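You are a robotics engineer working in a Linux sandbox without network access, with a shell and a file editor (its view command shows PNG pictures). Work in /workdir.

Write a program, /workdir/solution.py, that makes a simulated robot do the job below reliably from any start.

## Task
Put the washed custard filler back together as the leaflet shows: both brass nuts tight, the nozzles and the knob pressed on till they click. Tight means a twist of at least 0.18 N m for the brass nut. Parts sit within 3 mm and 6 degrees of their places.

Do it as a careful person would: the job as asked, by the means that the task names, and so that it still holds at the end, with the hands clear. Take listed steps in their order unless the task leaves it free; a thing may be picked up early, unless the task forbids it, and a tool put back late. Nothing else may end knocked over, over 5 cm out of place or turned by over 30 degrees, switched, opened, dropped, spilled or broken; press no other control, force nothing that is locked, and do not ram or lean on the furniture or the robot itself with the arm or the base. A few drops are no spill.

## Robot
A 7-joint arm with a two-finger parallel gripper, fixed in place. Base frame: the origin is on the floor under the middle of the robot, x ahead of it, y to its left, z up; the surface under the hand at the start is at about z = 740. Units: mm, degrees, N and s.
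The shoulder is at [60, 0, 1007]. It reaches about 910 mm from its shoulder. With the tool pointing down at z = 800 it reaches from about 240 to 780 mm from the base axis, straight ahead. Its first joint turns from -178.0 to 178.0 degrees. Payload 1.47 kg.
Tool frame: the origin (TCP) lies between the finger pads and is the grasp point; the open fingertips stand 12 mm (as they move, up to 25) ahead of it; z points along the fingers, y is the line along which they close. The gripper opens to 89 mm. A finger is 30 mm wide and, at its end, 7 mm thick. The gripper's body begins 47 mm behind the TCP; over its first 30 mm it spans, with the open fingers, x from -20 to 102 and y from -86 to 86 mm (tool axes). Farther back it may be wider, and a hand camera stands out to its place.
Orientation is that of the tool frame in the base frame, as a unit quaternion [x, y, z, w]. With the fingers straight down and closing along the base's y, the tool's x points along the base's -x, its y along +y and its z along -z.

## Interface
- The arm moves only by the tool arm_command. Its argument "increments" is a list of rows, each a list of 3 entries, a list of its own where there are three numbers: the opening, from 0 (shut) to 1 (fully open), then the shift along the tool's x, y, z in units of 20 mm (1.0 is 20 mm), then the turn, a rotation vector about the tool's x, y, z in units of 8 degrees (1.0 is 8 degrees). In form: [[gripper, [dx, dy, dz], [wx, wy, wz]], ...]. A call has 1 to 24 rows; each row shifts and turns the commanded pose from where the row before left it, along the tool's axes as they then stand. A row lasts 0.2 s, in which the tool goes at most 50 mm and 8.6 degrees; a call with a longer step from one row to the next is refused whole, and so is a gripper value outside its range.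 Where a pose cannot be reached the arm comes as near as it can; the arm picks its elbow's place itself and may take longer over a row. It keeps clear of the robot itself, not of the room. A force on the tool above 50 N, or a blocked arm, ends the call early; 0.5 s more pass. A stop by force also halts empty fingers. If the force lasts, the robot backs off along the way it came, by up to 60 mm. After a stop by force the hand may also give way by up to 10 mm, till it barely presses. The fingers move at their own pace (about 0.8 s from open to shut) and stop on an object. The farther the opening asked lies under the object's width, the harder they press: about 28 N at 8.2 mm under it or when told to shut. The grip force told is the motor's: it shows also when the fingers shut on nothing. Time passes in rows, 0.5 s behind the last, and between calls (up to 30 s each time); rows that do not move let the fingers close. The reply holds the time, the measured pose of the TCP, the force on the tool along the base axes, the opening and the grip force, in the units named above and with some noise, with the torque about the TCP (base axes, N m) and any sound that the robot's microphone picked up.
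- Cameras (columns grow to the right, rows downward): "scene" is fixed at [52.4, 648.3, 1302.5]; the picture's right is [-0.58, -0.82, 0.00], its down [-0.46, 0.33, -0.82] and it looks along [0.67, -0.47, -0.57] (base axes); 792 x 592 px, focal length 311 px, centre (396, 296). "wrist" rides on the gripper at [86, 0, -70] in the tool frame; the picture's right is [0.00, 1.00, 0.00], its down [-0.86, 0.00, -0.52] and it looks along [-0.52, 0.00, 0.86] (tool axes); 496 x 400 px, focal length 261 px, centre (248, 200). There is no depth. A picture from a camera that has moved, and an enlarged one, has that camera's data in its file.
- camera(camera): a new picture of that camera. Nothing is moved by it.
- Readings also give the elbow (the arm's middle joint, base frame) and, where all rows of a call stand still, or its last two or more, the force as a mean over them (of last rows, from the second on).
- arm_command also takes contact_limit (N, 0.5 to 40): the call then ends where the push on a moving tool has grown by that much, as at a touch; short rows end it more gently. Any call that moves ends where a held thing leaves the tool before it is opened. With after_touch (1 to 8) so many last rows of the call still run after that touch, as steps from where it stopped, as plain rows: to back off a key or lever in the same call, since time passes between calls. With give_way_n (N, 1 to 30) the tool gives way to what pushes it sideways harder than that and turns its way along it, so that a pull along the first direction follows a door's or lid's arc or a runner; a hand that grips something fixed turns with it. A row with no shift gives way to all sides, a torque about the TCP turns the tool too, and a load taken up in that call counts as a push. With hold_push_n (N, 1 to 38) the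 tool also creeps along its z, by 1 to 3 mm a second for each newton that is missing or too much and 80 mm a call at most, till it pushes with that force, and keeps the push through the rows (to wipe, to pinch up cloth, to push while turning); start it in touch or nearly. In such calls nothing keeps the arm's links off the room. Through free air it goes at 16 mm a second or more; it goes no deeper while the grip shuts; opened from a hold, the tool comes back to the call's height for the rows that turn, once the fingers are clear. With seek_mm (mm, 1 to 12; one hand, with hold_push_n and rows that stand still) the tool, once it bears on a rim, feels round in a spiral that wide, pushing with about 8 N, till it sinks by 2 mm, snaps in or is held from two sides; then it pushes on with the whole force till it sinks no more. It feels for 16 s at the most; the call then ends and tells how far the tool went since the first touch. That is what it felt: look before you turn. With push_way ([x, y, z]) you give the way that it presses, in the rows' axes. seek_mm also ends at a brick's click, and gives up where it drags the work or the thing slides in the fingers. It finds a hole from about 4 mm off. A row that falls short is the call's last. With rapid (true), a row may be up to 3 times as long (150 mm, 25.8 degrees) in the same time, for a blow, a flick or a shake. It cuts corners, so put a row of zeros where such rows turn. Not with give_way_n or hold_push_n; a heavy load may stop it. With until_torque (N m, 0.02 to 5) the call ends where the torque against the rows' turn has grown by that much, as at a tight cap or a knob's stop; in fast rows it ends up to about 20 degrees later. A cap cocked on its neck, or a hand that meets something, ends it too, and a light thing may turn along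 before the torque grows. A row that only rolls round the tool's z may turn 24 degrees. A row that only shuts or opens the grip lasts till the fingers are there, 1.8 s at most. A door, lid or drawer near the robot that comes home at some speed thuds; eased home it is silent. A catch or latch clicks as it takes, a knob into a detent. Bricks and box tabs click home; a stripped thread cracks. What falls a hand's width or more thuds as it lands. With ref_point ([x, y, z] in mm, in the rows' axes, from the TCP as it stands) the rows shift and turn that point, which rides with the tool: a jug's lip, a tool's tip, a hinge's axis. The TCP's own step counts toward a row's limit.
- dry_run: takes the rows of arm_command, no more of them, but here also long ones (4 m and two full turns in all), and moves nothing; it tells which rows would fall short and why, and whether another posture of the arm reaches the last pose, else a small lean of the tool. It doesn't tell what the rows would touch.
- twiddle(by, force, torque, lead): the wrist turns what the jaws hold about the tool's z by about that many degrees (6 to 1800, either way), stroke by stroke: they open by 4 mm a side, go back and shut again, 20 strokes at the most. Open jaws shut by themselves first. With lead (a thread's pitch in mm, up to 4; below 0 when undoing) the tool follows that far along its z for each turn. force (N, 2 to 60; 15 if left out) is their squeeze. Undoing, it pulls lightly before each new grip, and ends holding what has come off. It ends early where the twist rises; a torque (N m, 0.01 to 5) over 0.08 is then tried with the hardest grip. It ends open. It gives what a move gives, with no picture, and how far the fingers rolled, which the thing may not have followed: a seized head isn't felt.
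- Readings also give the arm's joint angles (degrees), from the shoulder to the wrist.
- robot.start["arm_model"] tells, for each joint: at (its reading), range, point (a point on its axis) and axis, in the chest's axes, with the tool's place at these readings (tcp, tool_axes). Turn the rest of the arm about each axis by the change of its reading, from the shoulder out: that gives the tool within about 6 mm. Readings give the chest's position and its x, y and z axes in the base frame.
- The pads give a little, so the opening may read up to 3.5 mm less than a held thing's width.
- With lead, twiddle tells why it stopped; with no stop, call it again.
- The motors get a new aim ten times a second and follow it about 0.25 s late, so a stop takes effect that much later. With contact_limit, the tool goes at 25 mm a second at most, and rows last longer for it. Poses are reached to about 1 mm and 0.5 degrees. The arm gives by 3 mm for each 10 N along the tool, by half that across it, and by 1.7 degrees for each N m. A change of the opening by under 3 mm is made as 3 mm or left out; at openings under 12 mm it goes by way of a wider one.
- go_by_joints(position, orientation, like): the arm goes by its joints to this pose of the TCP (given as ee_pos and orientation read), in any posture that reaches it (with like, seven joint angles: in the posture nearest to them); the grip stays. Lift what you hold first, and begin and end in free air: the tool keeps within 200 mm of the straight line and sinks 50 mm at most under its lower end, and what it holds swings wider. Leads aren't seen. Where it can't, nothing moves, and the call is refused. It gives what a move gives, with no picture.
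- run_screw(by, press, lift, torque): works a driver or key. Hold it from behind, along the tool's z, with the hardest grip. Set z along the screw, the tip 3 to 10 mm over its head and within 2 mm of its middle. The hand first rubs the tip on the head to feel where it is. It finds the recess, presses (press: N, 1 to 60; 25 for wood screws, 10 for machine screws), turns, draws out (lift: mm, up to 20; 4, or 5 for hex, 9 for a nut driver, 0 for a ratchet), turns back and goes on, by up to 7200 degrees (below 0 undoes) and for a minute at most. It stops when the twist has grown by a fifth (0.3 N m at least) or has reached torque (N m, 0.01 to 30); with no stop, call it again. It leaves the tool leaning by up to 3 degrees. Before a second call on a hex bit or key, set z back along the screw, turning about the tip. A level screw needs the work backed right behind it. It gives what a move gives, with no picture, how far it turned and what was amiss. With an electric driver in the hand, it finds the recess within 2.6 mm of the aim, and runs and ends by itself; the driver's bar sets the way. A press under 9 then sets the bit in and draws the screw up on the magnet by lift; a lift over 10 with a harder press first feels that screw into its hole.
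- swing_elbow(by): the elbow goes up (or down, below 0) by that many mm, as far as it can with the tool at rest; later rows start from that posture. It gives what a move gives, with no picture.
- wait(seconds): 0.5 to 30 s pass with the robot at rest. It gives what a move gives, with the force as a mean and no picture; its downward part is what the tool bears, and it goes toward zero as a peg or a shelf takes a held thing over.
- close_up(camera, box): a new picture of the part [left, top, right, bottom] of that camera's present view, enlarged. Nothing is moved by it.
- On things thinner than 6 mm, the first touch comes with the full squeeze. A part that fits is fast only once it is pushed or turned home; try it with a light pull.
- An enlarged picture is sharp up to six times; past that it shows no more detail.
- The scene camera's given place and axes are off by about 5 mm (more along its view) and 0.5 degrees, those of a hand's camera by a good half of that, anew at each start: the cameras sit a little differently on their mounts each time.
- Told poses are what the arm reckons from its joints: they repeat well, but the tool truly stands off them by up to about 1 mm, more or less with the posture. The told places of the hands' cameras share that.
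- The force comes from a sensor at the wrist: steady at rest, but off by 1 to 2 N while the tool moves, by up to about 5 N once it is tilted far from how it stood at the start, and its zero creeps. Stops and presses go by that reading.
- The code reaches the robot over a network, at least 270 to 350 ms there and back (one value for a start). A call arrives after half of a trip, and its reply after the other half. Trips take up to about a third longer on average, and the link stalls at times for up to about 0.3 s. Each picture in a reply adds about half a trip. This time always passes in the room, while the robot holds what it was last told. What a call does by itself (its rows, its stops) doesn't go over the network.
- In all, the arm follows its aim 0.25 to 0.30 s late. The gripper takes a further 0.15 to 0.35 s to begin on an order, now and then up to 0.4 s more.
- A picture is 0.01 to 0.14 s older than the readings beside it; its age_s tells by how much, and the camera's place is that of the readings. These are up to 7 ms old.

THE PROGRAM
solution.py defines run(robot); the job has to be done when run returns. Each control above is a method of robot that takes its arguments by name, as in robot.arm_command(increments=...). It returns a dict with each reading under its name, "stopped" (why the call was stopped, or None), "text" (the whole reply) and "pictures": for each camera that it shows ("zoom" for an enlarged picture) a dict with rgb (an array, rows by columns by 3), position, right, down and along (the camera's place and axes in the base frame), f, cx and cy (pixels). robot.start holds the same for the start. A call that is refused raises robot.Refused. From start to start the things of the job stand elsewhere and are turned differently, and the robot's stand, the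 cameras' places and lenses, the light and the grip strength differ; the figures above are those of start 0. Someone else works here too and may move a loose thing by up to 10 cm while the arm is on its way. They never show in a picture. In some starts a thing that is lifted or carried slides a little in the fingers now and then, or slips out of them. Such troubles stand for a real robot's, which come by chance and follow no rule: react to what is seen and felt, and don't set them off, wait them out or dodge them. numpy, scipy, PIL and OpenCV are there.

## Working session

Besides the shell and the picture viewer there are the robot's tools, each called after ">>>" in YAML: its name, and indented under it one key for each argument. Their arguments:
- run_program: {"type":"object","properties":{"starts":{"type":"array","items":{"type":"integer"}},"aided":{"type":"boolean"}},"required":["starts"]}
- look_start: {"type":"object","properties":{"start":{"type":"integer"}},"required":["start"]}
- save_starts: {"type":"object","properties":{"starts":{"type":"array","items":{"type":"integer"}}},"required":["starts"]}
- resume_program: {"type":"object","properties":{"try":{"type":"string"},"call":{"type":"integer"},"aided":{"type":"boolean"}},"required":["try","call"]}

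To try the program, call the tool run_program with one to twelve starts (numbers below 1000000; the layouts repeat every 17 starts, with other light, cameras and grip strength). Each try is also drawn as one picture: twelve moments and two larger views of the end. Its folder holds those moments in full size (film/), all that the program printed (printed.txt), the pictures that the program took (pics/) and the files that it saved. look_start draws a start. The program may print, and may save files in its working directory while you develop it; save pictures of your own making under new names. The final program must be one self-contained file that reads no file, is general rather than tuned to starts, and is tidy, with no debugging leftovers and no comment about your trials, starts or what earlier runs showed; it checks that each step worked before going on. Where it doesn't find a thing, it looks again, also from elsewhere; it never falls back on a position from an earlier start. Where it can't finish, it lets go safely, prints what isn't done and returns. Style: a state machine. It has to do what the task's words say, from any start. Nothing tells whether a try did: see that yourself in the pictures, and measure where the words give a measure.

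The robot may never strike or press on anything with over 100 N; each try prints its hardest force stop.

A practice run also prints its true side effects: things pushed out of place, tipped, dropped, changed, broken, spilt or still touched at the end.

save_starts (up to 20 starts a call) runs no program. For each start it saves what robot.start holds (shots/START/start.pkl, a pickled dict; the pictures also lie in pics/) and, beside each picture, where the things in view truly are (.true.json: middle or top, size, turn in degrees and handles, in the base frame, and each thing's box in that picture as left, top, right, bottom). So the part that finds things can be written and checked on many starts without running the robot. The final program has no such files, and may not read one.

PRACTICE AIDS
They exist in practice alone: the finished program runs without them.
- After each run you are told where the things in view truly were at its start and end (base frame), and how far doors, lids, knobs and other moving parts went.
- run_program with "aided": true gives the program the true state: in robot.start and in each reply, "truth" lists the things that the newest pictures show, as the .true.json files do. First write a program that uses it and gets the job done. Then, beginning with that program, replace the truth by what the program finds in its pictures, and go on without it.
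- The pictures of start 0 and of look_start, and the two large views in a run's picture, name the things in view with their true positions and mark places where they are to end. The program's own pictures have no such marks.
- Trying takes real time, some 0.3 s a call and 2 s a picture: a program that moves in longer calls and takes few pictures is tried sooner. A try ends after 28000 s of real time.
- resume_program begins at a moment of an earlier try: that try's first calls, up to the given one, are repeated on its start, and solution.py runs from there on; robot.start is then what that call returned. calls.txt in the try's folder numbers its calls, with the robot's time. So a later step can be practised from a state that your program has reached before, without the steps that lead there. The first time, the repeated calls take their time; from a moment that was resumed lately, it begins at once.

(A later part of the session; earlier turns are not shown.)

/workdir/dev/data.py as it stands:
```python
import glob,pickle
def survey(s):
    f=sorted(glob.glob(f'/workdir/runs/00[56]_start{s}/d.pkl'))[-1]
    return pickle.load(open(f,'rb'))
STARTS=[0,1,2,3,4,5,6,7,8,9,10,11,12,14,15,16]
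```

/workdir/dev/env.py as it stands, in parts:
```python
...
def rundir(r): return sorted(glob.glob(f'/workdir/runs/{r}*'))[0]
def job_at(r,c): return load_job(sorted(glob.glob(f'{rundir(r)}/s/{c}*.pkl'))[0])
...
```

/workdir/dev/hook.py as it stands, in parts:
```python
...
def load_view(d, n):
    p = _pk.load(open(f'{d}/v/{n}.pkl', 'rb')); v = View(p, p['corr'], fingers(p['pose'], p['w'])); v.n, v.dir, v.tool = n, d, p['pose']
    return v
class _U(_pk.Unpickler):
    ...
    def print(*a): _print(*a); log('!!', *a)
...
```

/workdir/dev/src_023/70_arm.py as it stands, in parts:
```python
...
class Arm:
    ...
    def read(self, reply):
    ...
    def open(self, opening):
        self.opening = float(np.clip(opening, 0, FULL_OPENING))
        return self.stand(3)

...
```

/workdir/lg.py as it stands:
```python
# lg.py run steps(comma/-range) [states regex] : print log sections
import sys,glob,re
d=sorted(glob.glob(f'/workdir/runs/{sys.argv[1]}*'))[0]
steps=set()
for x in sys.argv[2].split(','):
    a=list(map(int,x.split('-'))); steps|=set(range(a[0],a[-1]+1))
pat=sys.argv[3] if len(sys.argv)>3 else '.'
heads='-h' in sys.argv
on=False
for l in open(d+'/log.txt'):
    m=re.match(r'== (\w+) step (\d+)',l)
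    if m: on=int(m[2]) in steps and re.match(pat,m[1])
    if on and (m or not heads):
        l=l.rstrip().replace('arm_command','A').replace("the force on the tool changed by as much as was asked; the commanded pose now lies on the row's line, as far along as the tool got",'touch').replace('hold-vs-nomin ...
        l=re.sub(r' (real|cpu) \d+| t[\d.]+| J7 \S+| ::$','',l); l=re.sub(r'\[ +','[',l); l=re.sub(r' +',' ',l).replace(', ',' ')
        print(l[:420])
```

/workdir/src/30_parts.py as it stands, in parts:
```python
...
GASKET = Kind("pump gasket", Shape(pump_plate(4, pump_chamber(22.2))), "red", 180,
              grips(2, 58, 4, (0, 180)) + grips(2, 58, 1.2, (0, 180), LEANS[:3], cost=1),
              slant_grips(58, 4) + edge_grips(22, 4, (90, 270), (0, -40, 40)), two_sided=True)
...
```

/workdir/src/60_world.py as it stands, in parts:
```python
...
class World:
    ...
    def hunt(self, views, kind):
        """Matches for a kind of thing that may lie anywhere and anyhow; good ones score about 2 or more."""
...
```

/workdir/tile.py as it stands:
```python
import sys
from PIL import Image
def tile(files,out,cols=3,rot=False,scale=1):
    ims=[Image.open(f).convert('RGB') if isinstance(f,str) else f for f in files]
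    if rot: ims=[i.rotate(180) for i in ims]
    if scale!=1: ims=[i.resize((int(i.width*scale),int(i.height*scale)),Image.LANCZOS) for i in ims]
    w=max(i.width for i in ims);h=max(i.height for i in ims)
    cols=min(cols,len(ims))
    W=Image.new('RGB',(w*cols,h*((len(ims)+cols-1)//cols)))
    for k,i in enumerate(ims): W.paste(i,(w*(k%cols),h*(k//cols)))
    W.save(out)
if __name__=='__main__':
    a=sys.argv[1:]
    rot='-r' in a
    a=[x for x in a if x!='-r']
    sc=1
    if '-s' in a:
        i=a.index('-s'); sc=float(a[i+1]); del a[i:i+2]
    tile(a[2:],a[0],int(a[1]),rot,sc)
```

View /tmp/a.png

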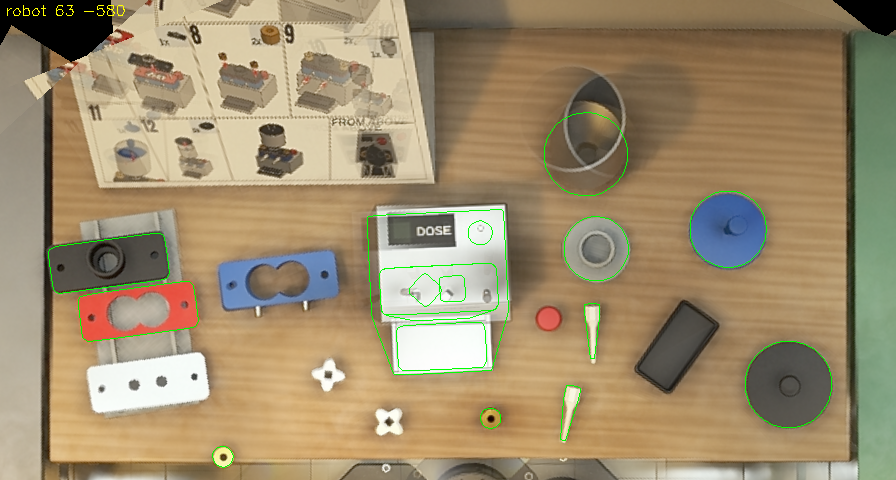

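```bash
cd /workdir && export OMP_NUM_THREADS=1 && python3 lg.py 026_start51 6 'lift|carry|align|insert' | cut -c1-220 | head -24;  python3 lg.py 026_start51 6 -h | cut -c1-60 | tr '\n' ';' | sed 's/step 6 pump gasket//g'
```

```text
== lift step 6 pump gasket call 176 H [-0.13 0. 0.3 ] [0. 0. 0.] to-seat [375.03 38.1 -96.55] [0.2 -0.28 -1.6 ]
 #177 A[4] p[476.2 395.0 811.7] F[0.0 0.0 -0.4] T[0.0 0.01 -0.01] w58.0 g27.7
 fit GASKET v[178] score 0.80 n414 at [475.81 394.69 793.96] moved [-0.16 -0.5 0.16] [-0.25 0.06 0.06]
 fit GASKET v[178] score 0.81 n414 at [475.81 394.69 793.98] moved [-0.16 -0.5 0.17] [-0.24 0.06 0.05]
== carry step 6 pump gasket call 178 H [-0.56 -0.12 0.14] [0.04 -0.25 -0.06] to-seat [374.06 38.16 -57.22] [0.29 -0.02 -1.55]
 #180 A[15] p[502.9 19.9 915.4] F[-0.4 0.2 -0.4] T[-0.04 -0.04 0.0] w58.0 g27.9
== align step 6 pump gasket call 180 H [-0.56 -0.12 0.14] [0.04 -0.25 -0.06] to-seat [-0.4 0.76 46.61] [0. 0.04 -0.09]
 fit GASKET v[181] score 0.79 n414 at [502.73 19.42 898.02] moved [0.01 0.04 0.15] [0.01 0.09 0.02]
 fit GASKET v[181] score 0.79 n414 at [502.73 19.43 898.05] moved [0.01 0.05 0.19] [0.02 0.11 0.02]
 fit BASE v[182] score 0.70 n471 at [499.32 19.67 808.28] moved [-0.09 -0.22 0.12] [-0.02 -0. 0. ]
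 fit BASE v[182] score 0.70 n471 at [499.34 19.7 808.25] moved [-0.08 -0.19 0.1 ] [-0.08 -0. -0.02]
 #183 A[3] {cl: 12} p[502.8 20.3 901.3] F[-0.1 0.5 -0.2] T[-0.07 0.01 0.0] w58.0 g28.1
== insert step 6 pump gasket call 183 H [-0.52 -0.08 -0.02] [0.13 -0.24 -0.07] to-seat [0.21 0.86 32.54] [0.1 0.01 -0.07]
 #184 A[9] {cl: 6} p[503.4 19.4 881.4] F[-0.1 0.4 0.4] T[-0.05 -0.01 -0.03] w58.0 g28.0 :: row 7: touch
 #185 A[4] {cl: 6} p[503.3 19.4 881.4] F[-0.1 0.3 0.3] T[-0.03 -0.02 -0.03] w58.0 g27.8 :: row 2: touch
 #186 A[6] {'hold_push_n': 9 'push_way': [-0.0 -0.0 1.0] 'seek_mm': 2} p[506.0 20.1 878.1] F[-1.48 -0.71 6.68] T[-0.03 0.07 0.0] w14.3 g3.2 :: the tool went since the first touch: [2.7 0.6 -3.1] | row 6: the held thing l
!! pump gasket insert: it slipped out of the fingers
== align step 6 pump gasket call 331 H [0.23 0. 0.38] [0. 0. 0.] to-seat [-0.06 0.28 0.35] [-0.28 -0.09 0.02]
 fit GASKET v[332] score 0.79 n377 at [503.52 19.47 851.97] moved [-0.12 0.02 0.53] [0.09 0.06 0. ]
 fit GASKET v[332] score 0.79 n379 at [503.53 19.51 852.06] moved [-0.12 0.07 0.63] [0.15 0.08 0. ]
 fit BASE v[333] score 0.70 n549 at [499.28 19.58 808.3 ] moved [-0.04 -0.09 0.02] [0.02 0.07 -0.05]
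 fit BASE v[333] score 0.71 n550 at [499.28 19.58 808.34] moved [-0.04 -0.09 0.06] [0.04 0.11 -0.05]
 #334 A[1] {cl: 12} p[504.1 19.4 869.5] F[-0.1 0.4 0.3] T[-0.06 0.03 -0.01] w58.0 g28.3
== insert step 6 pump gasket call 334 H [0.22 -0.1 -0.16] [0.06 0.09 -0. ] to-seat [-0.19 0.14 0.86] [-0.27 -0.02 0.07]
```

```bash
cd /workdir && export OMP_NUM_THREADS=1 && grep '^== .* step 6' runs/026_start51/log.txt | awk '{printf "%s:%s ", $2,$8}'; echo; python3 lg.py 026_start51 6 'recover|search' | cut -c1-170 | head -24; ls runs/026_start51/v | sort -n | awk -F. '$1>180 && $1<335{printf "%s ",$1}'
```

```text
choose:169 approach:169 pick:173 lift:176 carry:178 align:180 insert:183 recover:186 search:189 recover:195 sweep:196 take_stock:232 scour:232 search:232 recover:238 sweep:239 take_stock:275 scour:275 search:275 recover:281 sweep:282 take_stock:318 scour:318 search:318 choose:324 approach:324 pick:328 align:331 insert:334 release:334 verify:336 next_step:337 
== recover step 6 pump gasket call 186 H [-0.52 -0.08 -0.02] [0.13 -0.24 -0.07] to-seat [0.09 -2.31 9.32] [-0.23 0. -0.24]
 #187 A[1] p[506.2 20.4 875.8] F[-0.19 0.11 -0.11] T[-0.01 -0.01 -0.01] w0.0 g22.7
 #188 A[3] p[506.6 20.0 876.1] F[-0.17 0.06 0.23] T[-0.02 0.01 0.0] w72.3 g0.1
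 #189 A[4] p[505.2 19.7 955.7] F[0.0 0.0 -0.1] T[0.01 0.01 -0.01] w72.0 g0.1
== search step 6 pump gasket call 189
 #191 A[16] p[470.5 -35.2 967.3] F[0.0 0.0 0.0] T[0.02 0.01 -0.02] w88.9 g0.1
 #194 A[5] p[465.8 71.0 967.3] F[0.2 -0.2 0.1] T[0.04 0.04 -0.01] w88.9 g0.0
 fit GASKET v[192 195] score 0.73 n826 at [503.13 20.01 852.49] moved [1.36 -1.22 -0.23] [-0.07 0.04 0.24]
 fit GASKET v[192 195] score 0.73 n778 at [503.21 20.08 851.66] moved [1.44 -1.15 -1.06] [-0.41 3.65 0.25]
 fit GASKET v[192 195] score 0.47 n847 at [613.17 80.31 841.62] moved [-0.58 1.06 -0.03] [-0.03 0.9 -4.17]
 fit GASKET v[192 195] score 0.48 n783 at [614.8 79.52 837.81] moved [1.05 0.27 -3.84] [1.66 1.23 -3.23]
 fit GASKET v[192 195] score 0.41 n731 at [641.41 62.96 841.85] moved [0.57 -1.69 0.05] [-0.01 -0.1 -0.17]
 fit GASKET v[192 195] score 0.37 n602 at [641.07 63.45 843.12] moved [0.23 -1.2 1.33] [4.99 -3.36 -9.45]
 fit GASKET v[192 195] score 0.19 n987 at [676.49 109.38 741.44] moved [4.35 0.81 -0.02] [-0.01 -0.01 3.48]
 fit GASKET v[192 195] score 0.25 n752 at [672.23 109.44 775.82] moved [0.09 0.87 -1.96] [-2.01 -6.51 -0.26]
 fit GASKET v[192 195] score 0.32 n849 at [659.52 121.16 791.76] moved [-0.07 -0.14 -0.03] [0.01 -0.07 -4.2 ]
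 fit GASKET v[192 195] score 0.42 n863 at [662.76 122.73 786.84] moved [3.17 1.43 -4.95] [-1.21 -13.58 -7.74]
 fit GASKET v[192 195] score 0.15 n1013 at [663.66 110.81 741.49] moved [-2.77 -0.79 0.02] [-0.01 -0.02 0.41]
 fit GASKET v[192 195] score 0.32 n845 at [667.25 110.38 776.34] moved [0.82 -1.22 -0.87] [-4.01 -7.25 2.81]
 fit GASKET v[192 195] score 0.27 n973 at [680.49 107.62 741.46] moved [0.57 -3.33 -0.01] [0.02 -0.05 4.06]
 fit GASKET v[192 195] score 0.39 n975 at [679.44 109.33 749.62] moved [-0.49 -1.62 -4.35] [-1.83 -5.59 2.44]
 fit GASKET v[192 195] score 0.32 n672 at [648.85 124.07 819. ] moved [0.51 -1.29 0. ] [0.02 -0. -1.98]
 fit GASKET v[192 195] score 0.34 n665 at [648.25 125.27 820.17] moved [-0.09 -0.08 1.17] [1.96 -2.9 0.16]
 fit GASKET v[192 195] score 0.25 n859 at [652.85 119.31 801.85] moved [-2.38 -0.87 0.01] [0.01 0.01 -3.68]
181 182 192 195 199 202 205 208 211 214 217 220 223 226 229 232 235 238 242 245 248 251 254 257 260 263 266 269 272 275 278 281 285 288 291 294 297 300 303 306 309 312 315 318 321 324 327 329 332 333 
```

```bash
cd /workdir && export OMP_NUM_THREADS=1 && cat > /tmp/t1.py <<'E'
__name__='x'
exec(open('/workdir/dev/env.py').read())
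d=rundir('026_start51'); job=job_at('026_start51','189_'); W=job.world; W.things.remove(job.thing)
views=[load_view(d,n) for n in (192,195)]
for t in W.hunt(views,GASKET): print(round(t.score,2),t.middle)
E
python3 /tmp/t1.py; cat dev/t_hunt2.py dev/drops.py; python3 lg.py 026_start61 8-9 -h | awk '{printf "%s:%s ", $2,$8}'
```

```text
1.69 [503.13  20.01 852.49]
1.19 [614.8   79.52 837.81]
1.04 [641.41  62.96 841.85]
0.87 [672.23 109.44 775.82]
1.01 [662.76 122.73 786.84]
0.84 [680.49 107.62 741.46]
0.91 [648.25 125.27 820.17]
0.99 [657.46 122.11 799.04]
1.38 [618.85 123.77 820.25]
__name__='x'
exec(open('/workdir/dev/drops.py').read())
import os
PAR={}
for a in sys.argv[1:]:
    if '=' in a: PAR[a.split('=')[0]]=eval(a.split('=')[1])
E=drops()
def one(i):
    e=E[i]; job=e['job']; W=job.world; kind=job.thing.kind; W.random=np.random.default_rng(PAR.get('seed',0))
    W.things=[t for t in W.things if not t.mounted and t is not job.thing]
    views=[load_view(e['dir'],n) for n in e['views']]
    t0=time.time(); t=likeliest(W.hunt(views,kind),0); dt=time.time()-t0
    err=min(length(t.middle-c['centre']) for c in e['c']) if t else -1
    s=W.spot(W.mosaic(views),kind)
    vis=[int(sum(v.sees(np.array([c['centre']]),W.bodies())[0] for v in views)) for c in e['c']]
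    return i,kind.name[-7:],err,(round(float(t.score),2),round(angle_between(t.pose[:3,2],UP))) if t else None,[c['tilt'] for c in e['c']],vis,round(dt,1),'spot %.2f %.0f'%(s.score,min(length(s.middle-c['centre']) for c in e['c'])) if s else '',t.pose if t else None
ids=PAR.get('ids',range(len(E)))
pid=os.fork()
res=[one(i) for i in list(ids)[(pid==0)::2]]
if pid==0: pickle.dump(res,open('/tmp/half.pkl','wb')); os._exit(0)
os.wait(); res=sorted(res+pickle.load(open('/tmp/half.pkl','rb')),key=lambda r:r[0])
for r in res:
    if PAR.get('all') or not 0<=r[2]<6: print(r[0],r[1],round(r[2],1),*r[3:8])
print('good',sum(0<=r[2]<6 for r in res),len(res),'time',np.mean([r[6] for r in res]))
if 'ids' not in PAR: pickle.dump(res,open('/tmp/hunt_res.pkl','wb'))
exec(open('/workdir/dev/env.py').read())
import re
def drops():
    out=[]
    for d in sorted(glob.glob('/workdir/runs/016*')):
        for f in sorted(glob.glob(d+'/d/*.pkl'),key=lambda f:int(f.split('/')[-1][:-4])):
            e=pickle.load(open(f,'rb')); e['dir']=d
            job=load_job(sorted(glob.glob(f"{d}/s/{e['views'][1]}_next_step.pkl"))[0]); e['job']=job
            others=[t for t in job.world.all(job.thing.kind) if t is not job.thing]
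            c=[t for t in e['truth'] if t['name']==e['kind']]
            e['c']=c
            out.append(e)
    return out
if __name__=='__main__':
    for e in drops():
        print(e['dir'][-2:],e['views'][0],e['kind'][-7:],e['at'].round(),[(np.round(np.array(t['centre'])-e['at']*(1,1,0)-(0,0,740)).astype(int).tolist(),t['tilt']) for t in e['c']])
```

```bash
cd /workdir && export OMP_NUM_THREADS=1 && grep -E '^== .* step (8|9)' runs/026_start61/log.txt | awk '{printf "%s:%s ", $2,$8}'; echo; python3 lg.py 026_start61 8-9 'carry|approach|pick|lift' | cut -c1-190 | head -64
```

```text
choose:232 approach:232 pick:236 lift:239 carry:241 recover:243 search:246 choose:252 approach:252 pick:256 lift:259 carry:261 align:263 insert:266 screw:267 release:272 verify:274 next_step:275 choose:275 approach:275 recover:278 search:281 choose:287 approach:287 recover:290 search:293 choose:299 approach:299 recover:302 search:305 choose:311 approach:311 pick:315 recover:316 search:319 choose:325 approach:325 recover:328 search:331 choose:337 approach:337 recover:340 search:343 choose:349 approach:349 pick:353 lift:356 carry:358 set_down:358 search:366 choose:372 approach:372 pick:376 lift:379 carry:381 align:383 insert:386 screw:387 release:392 verify:394 next_step:395 
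== approach step 8 brass nut call 232
 #234 A[15] p[-74.5 518.5 847.6] F[0.1 -0.2 0.0] T[0.03 -0.01 -0.02] w39.3 g0.1
 fit NUT v[235] score 0.72 n184 at [-74.74 518.91 747.25] moved [-0.12 0.19 -0.02] [0.02 0.08 -0.93]
 fit NUT v[235] score 0.74 n184 at [-74.77 518.53 746.57] moved [-0.15 -0.19 -0.67] [1.85 -1.04 -2.41]
 fit NUT v[235] score 0.74 n184 at [-74.77 518.53 746.57] moved [-0.15 -0.19 -0.67] [1.85 -1.04 -2.41]
 #236 A[3] p[-74.3 519.5 793.0] F[0.2 -0.1 0.0] T[0.02 0.02 -0.02] w38.9 g0.0
== pick step 8 brass nut call 236
 fit NUT v[237] score 0.73 n172 at [-75.18 519.24 747.35] moved [-0.45 0.33 0.09] [-0.04 -0.03 -1.26]
 fit NUT v[237] score 0.74 n172 at [-75.28 519.41 747.75] moved [-0.54 0.5 0.5 ] [-0.62 -0.36 -1.29]
 fit NUT v[237] score 0.74 n172 at [-75.28 519.41 747.75] moved [-0.54 0.5 0.5 ] [-0.61 -0.36 -1.28]
 #238 A[6] {cl: 5} p[-74.6 519.7 767.6] F[0.1 0.0 0.1] T[0.0 -0.01 -0.02] w38.9 g0.0
 #239 A[3] p[-74.8 519.7 767.9] F[0.03 -0.09 0.14] T[0.01 -0.02 -0.02] w25.1 g27.5
== lift step 8 brass nut call 239 H [-0.21 0. -0.1 ] [0. 0. 0.] to-seat [17.57 -381.14 -118.95] [-0.57 -0.22 60.66]
 #240 A[4] p[-74.6 519.9 808.3] F[0.1 0.0 -0.5] T[-0.01 0.0 -0.01] w25.1 g27.7
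 fit NUT v[241] score 0.74 n111 at [-74.63 517.9 787.23] moved [0.2 -1.05 -0.16] [1.03 0.41 -0.06]
 fit NUT v[241] score 0.77 n111 at [-74.39 517.43 786.61] moved [0.44 -1.52 -0.78] [1.59 0.42 -0.41]
== carry step 8 brass nut call 241 H [-1.63 -0.34 0.07] [-0.11 1.1 0.05] to-seat [18.7 -380.41 -79.06] [-0.79 0.83 60.53]
 #243 A[16] p[81.3 512.8 808.4] F[-0.1 0.2 -0.2] T[-0.02 -0.03 -0.02] w0.0 g22.2 :: row 6: the held thing left the tool; the commanded pose is now the measured one
!! brass nut carry: row 6: the held thing left the tool; the commanded pose is now the measured one
== approach step 8 brass nut call 252
 #254 A[16] p[301.4 198.0 848.1] F[-0.2 -0.2 0.0] T[0.03 -0.05 -0.02] w38.3 g0.0
 fit NUT v[255] score 0.59 n180 at [300.46 199.26 747.2 ] moved [-1.64 1.2 -0.07] [-0.01 0. -4.52]
 fit NUT v[255] score 0.64 n180 at [299.32 198.97 744.97] moved [-2.79 0.91 -2.25] [-0.1 -1.12 -10.21]
 fit NUT v[255] score 0.60 n180 at [299.25 198.92 744.79] moved [-2.85 0.86 -2.43] [-1.44 -0.32 -3.82]
 #256 A[3] p[300.2 199.7 792.0] F[-0.1 -0.2 -0.1] T[0.03 -0.01 0.0] w38.3 g0.2
== pick step 8 brass nut call 256
 fit NUT v[257] score 0.71 n176 at [300.05 199.44 747.11] moved [-0.41 0.18 -0.15] [0.04 -0.08 -5.73]
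 fit NUT v[257] score 0.75 n176 at [299.51 199.41 746.29] moved [-0.95 0.15 -0.91] [0.04 -1.5 -7.02]
 fit NUT v[257] score 0.76 n175 at [299.55 199.41 746.34] moved [-0.91 0.15 -0.86] [0.09 -1.51 -7.18]
 #258 A[6] {cl: 5} p[300.4 199.7 767.1] F[0.0 0.1 0.5] T[-0.03 -0.02 -0.02] w38.3 g0.1
 #259 A[3] p[300.4 199.7 767.1] F[-0.02 0.01 0.44] T[-0.04 -0.03 -0.01] w25.1 g28.2
== lift step 8 brass nut call 259 H [-0.4 0. -0.66] [0. 0. 0.] to-seat [-36.5 -213.57 -120.77] [-0.19 0.29 -52.31]
 #260 A[4] p[300.1 199.1 807.6] F[0.0 -0.2 -0.5] T[0.02 -0.01 -0.02] w25.1 g27.7
 fit NUT v[261] score 0.78 n109 at [300.03 198.7 787.43] moved [0.29 0.15 -0.25] [-0.02 -0.52 -0.26]
 fit NUT v[261] score 0.82 n110 at [299.36 198.68 786.69] moved [-0.38 0.13 -0.98] [-0.06 -0.58 -1.58]
== carry step 8 brass nut call 261 H [-0.28 -0.15 -0.41] [-0.06 0.52 0.26] to-seat [-36.33 -214.49 -80.45] [-0.19 -0.19 -52.53]
 #263 A[14] p[291.4 416.2 922.2] F[-0.2 0.0 -0.4] T[0.01 -0.04 -0.01] w25.1 g28.2
== approach step 9 brass nut call 275
 #277 A[14] p[63.5 482.3 848.4] F[0.1 -0.1 0.3] T[0.02 0.02 -0.02] w38.3 g0.1
 fit NUT v[278] score 0.23 n177 at [74.87 485.7 747.27] moved [2.97 1.14 0. ] [-0. 0. -0.21]
 fit NUT v[278] score 0.39 n194 at [70.79 485.48 751.49] moved [-1.12 0.92 5.88] [-2.11 -5.19 -0.16]
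 fit NUT v[278] score 0.39 n193 at [70.93 485.44 751.28] moved [-0.97 0.88 5.67] [-1.75 -4.93 -0.24]
!! brass nut approach: it is not where it was
== approach step 9 brass nut call 287
 #289 A[8] p[69.3 485.6 847.8] F[0.0 0.0 0.5] T[0.01 -0.01 -0.03] w38.3 g0.0
 fit NUT v[290] score 0.23 n185 at [73.11 488.6 747.26] moved [3.24 3.01 -0. ] [0.01 0.02 1.4 ]
 fit NUT v[290] score 0.28 n187 at [72.98 482.89 740.28] moved [3.11 -2.7 -6.97] [-12.48 1.15 -3.58]
 fit NUT v[290] score 0.33 n185 at [74.19 479.33 740.55] moved [4.31 -6.26 -6.7 ] [8.13 6.15 4.59]
!! brass nut approach: it is not where it was
== approach step 9 brass nut call 299
 #301 A[11] p[63.8 478.9 849.4] F[0.0 -0.1 0.4] T[0.01 0.01 -0.01] w38.9 g0.1
 fit NUT v[302] score 0.26 n188 at [72.27 483.51 747.26] moved [1.71 -1.77 0. ] [0. -0. 1.85]
 fit NUT v[302] score 0.25 n194 at [73.12 485.21 749.13] moved [2.56 -0.07 2.13] [-6.41 0.16 -1.63]
 fit NUT v[302] score 0.25 n194 at [73.19 485.18 748.98] moved [2.63 -0.1 1.98] [-6.42 0.13 -1.53]
!! brass nut approach: it is not where it was
== approach step 9 brass nut call 311
 #313 A[16] p[59.8 487.1 847.7] F[0.0 -0.1 0.2] T[0.02 0.01 0.0] w39.3 g0.1
 fit NUT v[314] score 0.24 n172 at [75.83 485.43 747.26] moved [4.88 0.15 -0. ] [-0.01 0. 2.16]
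 fit NUT v[314] score 0.38 n186 at [67.85 485.55 755.41] moved [-3.1 0.27 7. ] [-0.61 -10.6 2.23]
 fit NUT v[314] score 0.38 n186 at [67.9 485.56 755.37] moved [-3.05 0.28 6.96] [-0.53 -10.59 2.74]
 #315 A[3] p[49.7 487.5 797.2] F[-0.1 -0.1 0.2] T[0.01 -0.01 -0.03] w39.3 g0.0
== pick step 9 brass nut call 315
 fit NUT v[316] score 0.34 n175 at [68.3 486.2 755.23] moved [0.41 0.64 -0.13] [-0.02 -0.01 -7.36]
 fit NUT v[316] score 0.40 n177 at [70.85 486.19 753.81] moved [2.96 0.63 -1.55] [-9.12 -2.51 1.48]
```

```bash
cd /workdir && export OMP_NUM_THREADS=1 && python3 show.py 026_start61 249 278 290 328 352 354 -s 0.8;  python3 lg.py 026_start61 9 'approach|pick|lift|set_down' | cut -c1-190 | sed -n '28,62p'
```

```text
 fit NUT v[316] score 0.41 n176 at [70.98 486.19 753.73] moved [3.09 0.63 -1.63] [-9.83 -2.22 2.22]
!! brass nut pick: row 1 steps farther than a row can; nothing moved
== approach step 9 brass nut call 325
 #327 A[11] p[65.3 479.3 849.0] F[0.1 0.0 0.2] T[-0.02 0.02 -0.01] w38.9 g0.0
 fit NUT v[328] score 0.27 n189 at [72.02 483.76 747.26] moved [1.42 -1.71 -0. ] [0.01 0. -1.23]
 fit NUT v[328] score 0.28 n191 at [75.28 484.43 745.46] moved [4.69 -1.03 -0.83] [-0.57 -2.28 -2.31]
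 fit NUT v[328] score 0.28 n192 at [73.02 485.62 750. ] moved [2.42 0.15 3.71] [-5.29 -2.56 -3.76]
!! brass nut approach: it is not where it was
== approach step 9 brass nut call 337
 #339 A[16] p[79.7 475.1 850.5] F[0.1 -0.3 0.0] T[0.04 0.01 -0.02] w35.3 g0.1
 fit NUT v[340] score 0.59 n180 at [68.59 485.76 751.64] moved [-1.88 0.52 -0.03] [-0.01 0.03 3.44]
 fit NUT v[340] score 0.71 n179 at [68.49 485.85 752.14] moved [-1.99 0.61 0.46] [5.88 5.71 1.4 ]
 fit NUT v[340] score 0.71 n179 at [68.48 485.85 752.13] moved [-1.99 0.61 0.45] [5.91 5.73 1.39]
!! brass nut approach: another thing is in the way
== approach step 9 brass nut call 349
 #351 A[18] p[50.0 484.3 849.3] F[0.1 -0.1 0.2] T[0.0 0.02 -0.03] w34.3 g0.1
 fit NUT v[352] score 0.62 n172 at [71.72 486.46 751.52] moved [2.63 1.48 0.04] [0. -0.01 1.92]
 fit NUT v[352] score 0.70 n172 at [71.33 486.18 752.48] moved [2.24 1.2 1. ] [0.89 -5.52 1.98]
 fit NUT v[352] score 0.70 n172 at [71.35 486.18 752.46] moved [2.26 1.19 0.98] [0.73 -5.56 2. ]
 #353 A[3] p[48.3 484.8 792.2] F[-0.1 -0.4 -0.1] T[0.05 -0.01 -0.02] w34.3 g0.1
== pick step 9 brass nut call 353
 fit NUT v[354] score 0.74 n175 at [72.04 486.51 752.71] moved [0.69 0.33 0.25] [-0.01 0.01 0.05]
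 fit NUT v[354] score 0.81 n177 at [70.97 486.31 753.47] moved [-0.38 0.13 1. ] [-1.7 2.89 -0.35]
 fit NUT v[354] score 0.81 n177 at [70.97 486.31 753.47] moved [-0.38 0.13 1. ] [-1.69 2.89 -0.35]
 #355 A[6] {cl: 5} p[56.6 485.1 771.8] F[-0.2 -0.3 0.1] T[0.03 -0.03 -0.03] w34.3 g0.1
 #356 A[3] p[56.8 485.1 771.7] F[-0.21 -0.22 0.04] T[0.04 -0.04 -0.02] w25.1 g28.1
== lift step 9 brass nut call 356 H [0.62 0. 0.25] [0. 0. 0.] to-seat [41.93 1.5 20.87] [-95.6 33.26 72.08]
 #357 A[1] p[56.0 484.6 777.2] F[0.0 -0.3 -0.4] T[0.04 0.0 -0.02] w25.1 g27.5
 fit NUT v[358] score 0.82 n120 at [70.53 485.49 759.45] moved [0.91 0.04 0.24] [0.01 -0.08 -0.08]
 fit NUT v[358] score 0.83 n119 at [70.76 485.53 759.34] moved [1.13 0.08 0.12] [-0.03 -0.13 -0.22]
== set_down step 9 brass nut call 358 H [-0.27 -0.18 0.25] [0.03 -0.07 0.08] to-seat [39.43 1.25 26.42] [-95.49 33.39 72.04]
 dry would fall short: row 20 (row 20: the arm would meet the robot's body; short by 30.0 mm and 0.0 degrees; another posture of the arm reaches the last pose)
 #360 go_by_joints[0] {'position': [55.5 484.15 837.47] 'orientation': [-0.12 0.98 -0.04 0.12] 'like': [70.98 19.0 24.2 112.47 -27.73 57.07 -80.7]} p[55.5 483.9 837.1] F[0.0 -0.2 -0.5] T[0.0
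 #361 go_by_joints[0] {'position': [55.5 484.15 837.47] 'orientation': [-0.12 0.98 -0.04 0.12] 'like': [80.75 9.5 12.1 106.23 -13.87 63.53 -92.3]} p[55.6 484.3 837.6] F[-0.2 -0.1 -0.6] T[0.0
 #362 go_by_joints[0] {'position': [55.5 484.15 837.47] 'orientation': [-0.12 0.98 -0.04 0.12] 'like': [90.53 0.0 0.0 100.0 0.0 70.0 -103.9]} p[55.2 483.8 837.3] F[-0.3 -0.3 -0.6] T[0.02 -0.
```

View /tmp/a.png

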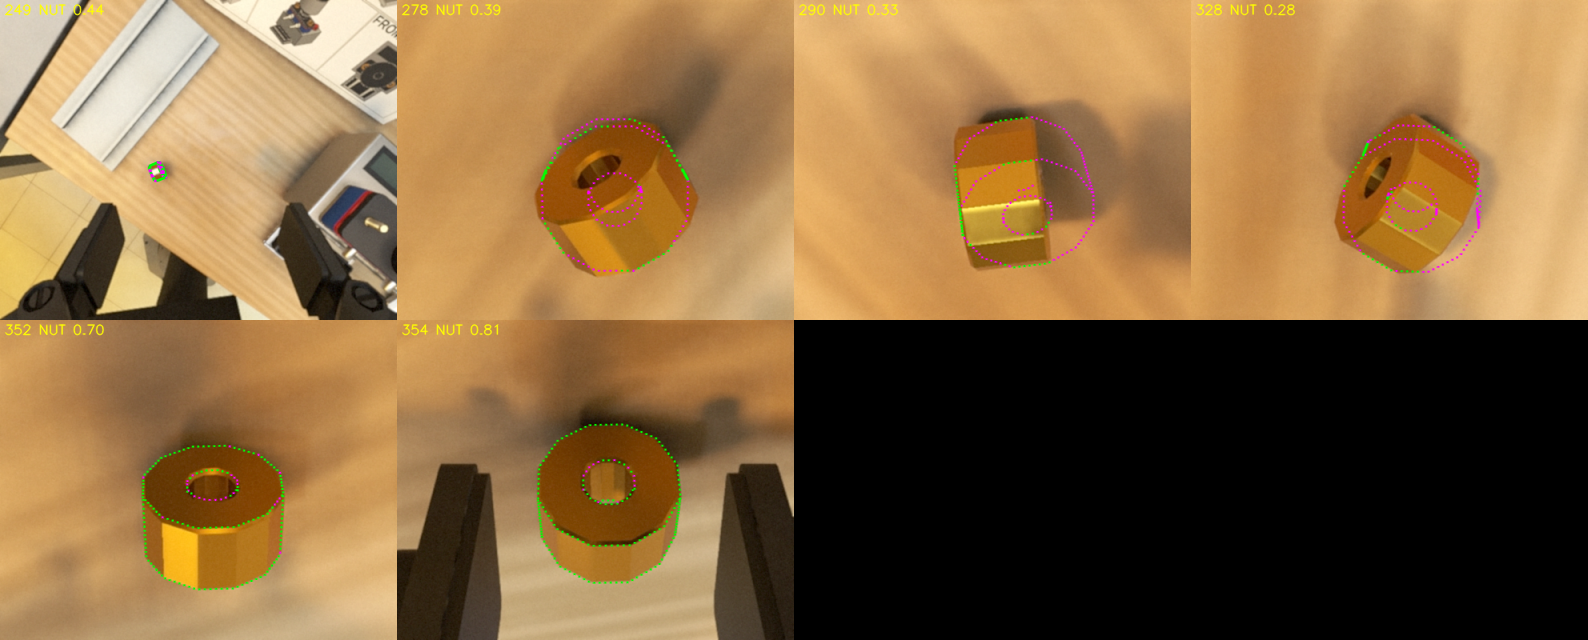

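```bash
cd /workdir && export OMP_NUM_THREADS=1 && python3 lg.py 026_start53 12 'align|insert|recover|release' | cut -c1-210 | head -34; for r in 54 52; do python3 lg.py 026_start$r 0 'pick|approach' | cut -c1-120 | grep fit | awk 'NR%3==1'; done
```

```text
== align step 12 hopper call 357 H [-0.64 -0.65 0.2 ] [-0.94 -0.16 -0.62] to-seat [-0.28 -0.25 34.33] [-0. -0.07 0.17]
 fit HOPPER v[358] score 0.82 n418 at [548.48 -29.45 956.84] moved [0.03 -0.02 0.1 ] [-0.07 -0.01 -0.14]
 fit HOPPER v[358] score 0.82 n418 at [548.48 -29.44 956.85] moved [0.03 -0.02 0.11] [-0.07 -0.01 -0.61]
 fit BASE v[359] score 0.68 n449 at [545.73 -29.99 809.37] moved [0.69 -0.22 -0.2 ] [0.01 0.04 -0.08]
 fit BASE v[359] score 0.68 n449 at [545.73 -30. 809.46] moved [0.7 -0.23 -0.11] [0.02 0.12 -0.08]
 fit COVER v[360] score 0.58 n124 at [550.29 -30.04 866.47] moved [0.19 -0.1 0.07] [0. 0. -0.16]
 fit COVER v[360] score 0.63 n126 at [549.52 -30.11 866.53] moved [-0.57 -0.18 0.12] [0.02 -0.01 -1.12]
 #361 A[3] {cl: 12} p[545.9 17.2 1006.3] F[-0.3 0.1 -3.1] T[0.09 -0.05 0.0] w5.6 g27.5
== insert step 12 hopper call 361 H [-0.5 -0.72 0.19] [-1.04 -0.16 -0.49] to-seat [0.98 0.07 20.15] [-0.06 -0.15 0.27]
 #362 A[6] {cl: 6} p[546.4 17.8 1003.7] F[-0.7 0.3 -2.4] T[0.05 -0.06 -0.01] w5.6 g27.7 :: row 4: touch
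 #363 A[5] {cl: 6} p[546.7 18.1 1003.7] F[-0.7 0.4 -2.3] T[0.06 -0.06 -0.01] w5.6 g27.2 :: row 3: touch
 #364 A[6] {'hold_push_n': 9 'push_way': [-0.21 0.02 0.98] 'seek_mm': 2} p[546.8 17.6 1002.6] F[-1.47 0.82 4.84] T[-0.13 -0.01 -0.04] w5.6 g26.9 :: the tool went since the first touch: [0.0 -0.5 -1.0]
!! hopper insert: it does not go onto its seat
== recover step 12 hopper call 364 H [-0.5 -0.72 0.19] [-1.04 -0.16 -0.49] to-seat [1.32 2.7 16.78] [0.18 -0.53 1.72]
 #365 A[1] p[546.9 17.5 1002.6] F[-1.35 0.9 4.1] T[-0.15 -0.02 -0.04] w5.6 g27.4
 #366 A[2] {cl: 14} p[545.7 17.8 1003.0] F[-0.7 -0.7 0.5] T[-0.17 -0.07 -0.03] w5.6 g27.0
== align step 12 hopper call 366 H [-0.5 -0.72 0.19] [-1.04 -0.16 -0.49] to-seat [1.02 0.87 17.13] [0.06 -0.47 1.16]
 fit HOPPER v[367] score 0.78 n405 at [553.77 -30.2 938.56] moved [3.01 0.06 -0.78] [-0.23 -2.77 0.17]
 fit HOPPER v[367] score 0.81 n409 at [553.77 -30.32 938.42] moved [3.01 -0.05 -0.92] [-0.28 -2.79 -0.17]
 fit BASE v[368] score 0.68 n439 at [545.84 -29.88 809.34] moved [0.11 0.11 -0.03] [-0. 0.01 0.02]
 fit BASE v[368] score 0.68 n439 at [545.84 -29.89 809.35] moved [0.11 0.1 -0.01] [-0.01 0.03 0.03]
 fit COVER v[369] score 0.55 n99 at [550.34 -29.91 866.49] moved [-0.06 0.01 0.05] [0. 0.01 -0.11]
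 fit COVER v[369] score 0.58 n100 at [549.96 -29.93 866.48] moved [-0.45 -0. 0.04] [-0. 0.01 -0.6 ]
 #370 A[1] {cl: 12} p[545.9 17.6 1001.5] F[-0.1 0.1 -3.1] T[-0.03 -0.03 -0.01] w5.6 g27.7
== insert step 12 hopper call 370 H [-0.94 -1. 1.44] [-1.3 2.6 -0.73] to-seat [-0.36 -0.85 13.76] [-0.05 0.22 -0.32]
 #371 A[4] {cl: 6} p[546.6 18.2 988.3] F[-0.8 -1.0 -1.5] T[-0.16 0.04 -0.05] w5.6 g27.4
== release step 12 hopper call 371 H [-0.94 -1. 1.44] [-1.3 2.6 -0.73] to-seat [-0.67 -0.05 0.67] [-0.05 0.09 -0.1 ]
 #372 A[3] p[546.3 18.3 987.9] F[-0.45 0.31 0.14] T[-0.1 -0.04 -0.02] w26.7 g0.0
 #373 A[6] p[538.7 16.6 1087.8] F[-0.4 0.2 -0.6] T[-0.04 -0.08 -0.01] w26.7 g0.0
 fit KNOB v[51] score 0.90 n126 at [333.12 219.93 749.03] moved [-0.01 -0.44 -0.13] [-0.01 0. -1.86]
 fit KNOB v[53] score 0.08 n126 at [337.17 221.42 749.16] moved [4.05 1.49 -0. ] [0. 0. 0.01]
 fit KNOB v[65] score 0.91 n126 at [404.76 187.43 749.04] moved [-0.44 0.22 -0.13] [-0. 0.02 -0.68]
 fit KNOB v[67] score 0.90 n126 at [404.61 187.36 749.09] moved [-0.16 -0.07 -0.08] [-0. -0. 0.75]
 fit KNOB v[53] score 0.86 n126 at [617.03 -57.06 749.23] moved [-0.07 -0.42 -0.16] [-0.01 0.02 0.15]
 fit KNOB v[55] score 0.08 n126 at [617.62 -55.87 749.37] moved [0.6 1.18 -0.02] [-0. -0. 0.08]
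 fit KNOB v[67] score 0.81 n126 at [703.18 -52.89 749.23] moved [0.14 -0.33 -0.15] [0.02 0.01 3.6 ]
 fit KNOB v[69] score 0.83 n125 at [703.02 -52.77 749.19] moved [-0.16 0.12 -0.19] [-0. -0. 2.6]
```

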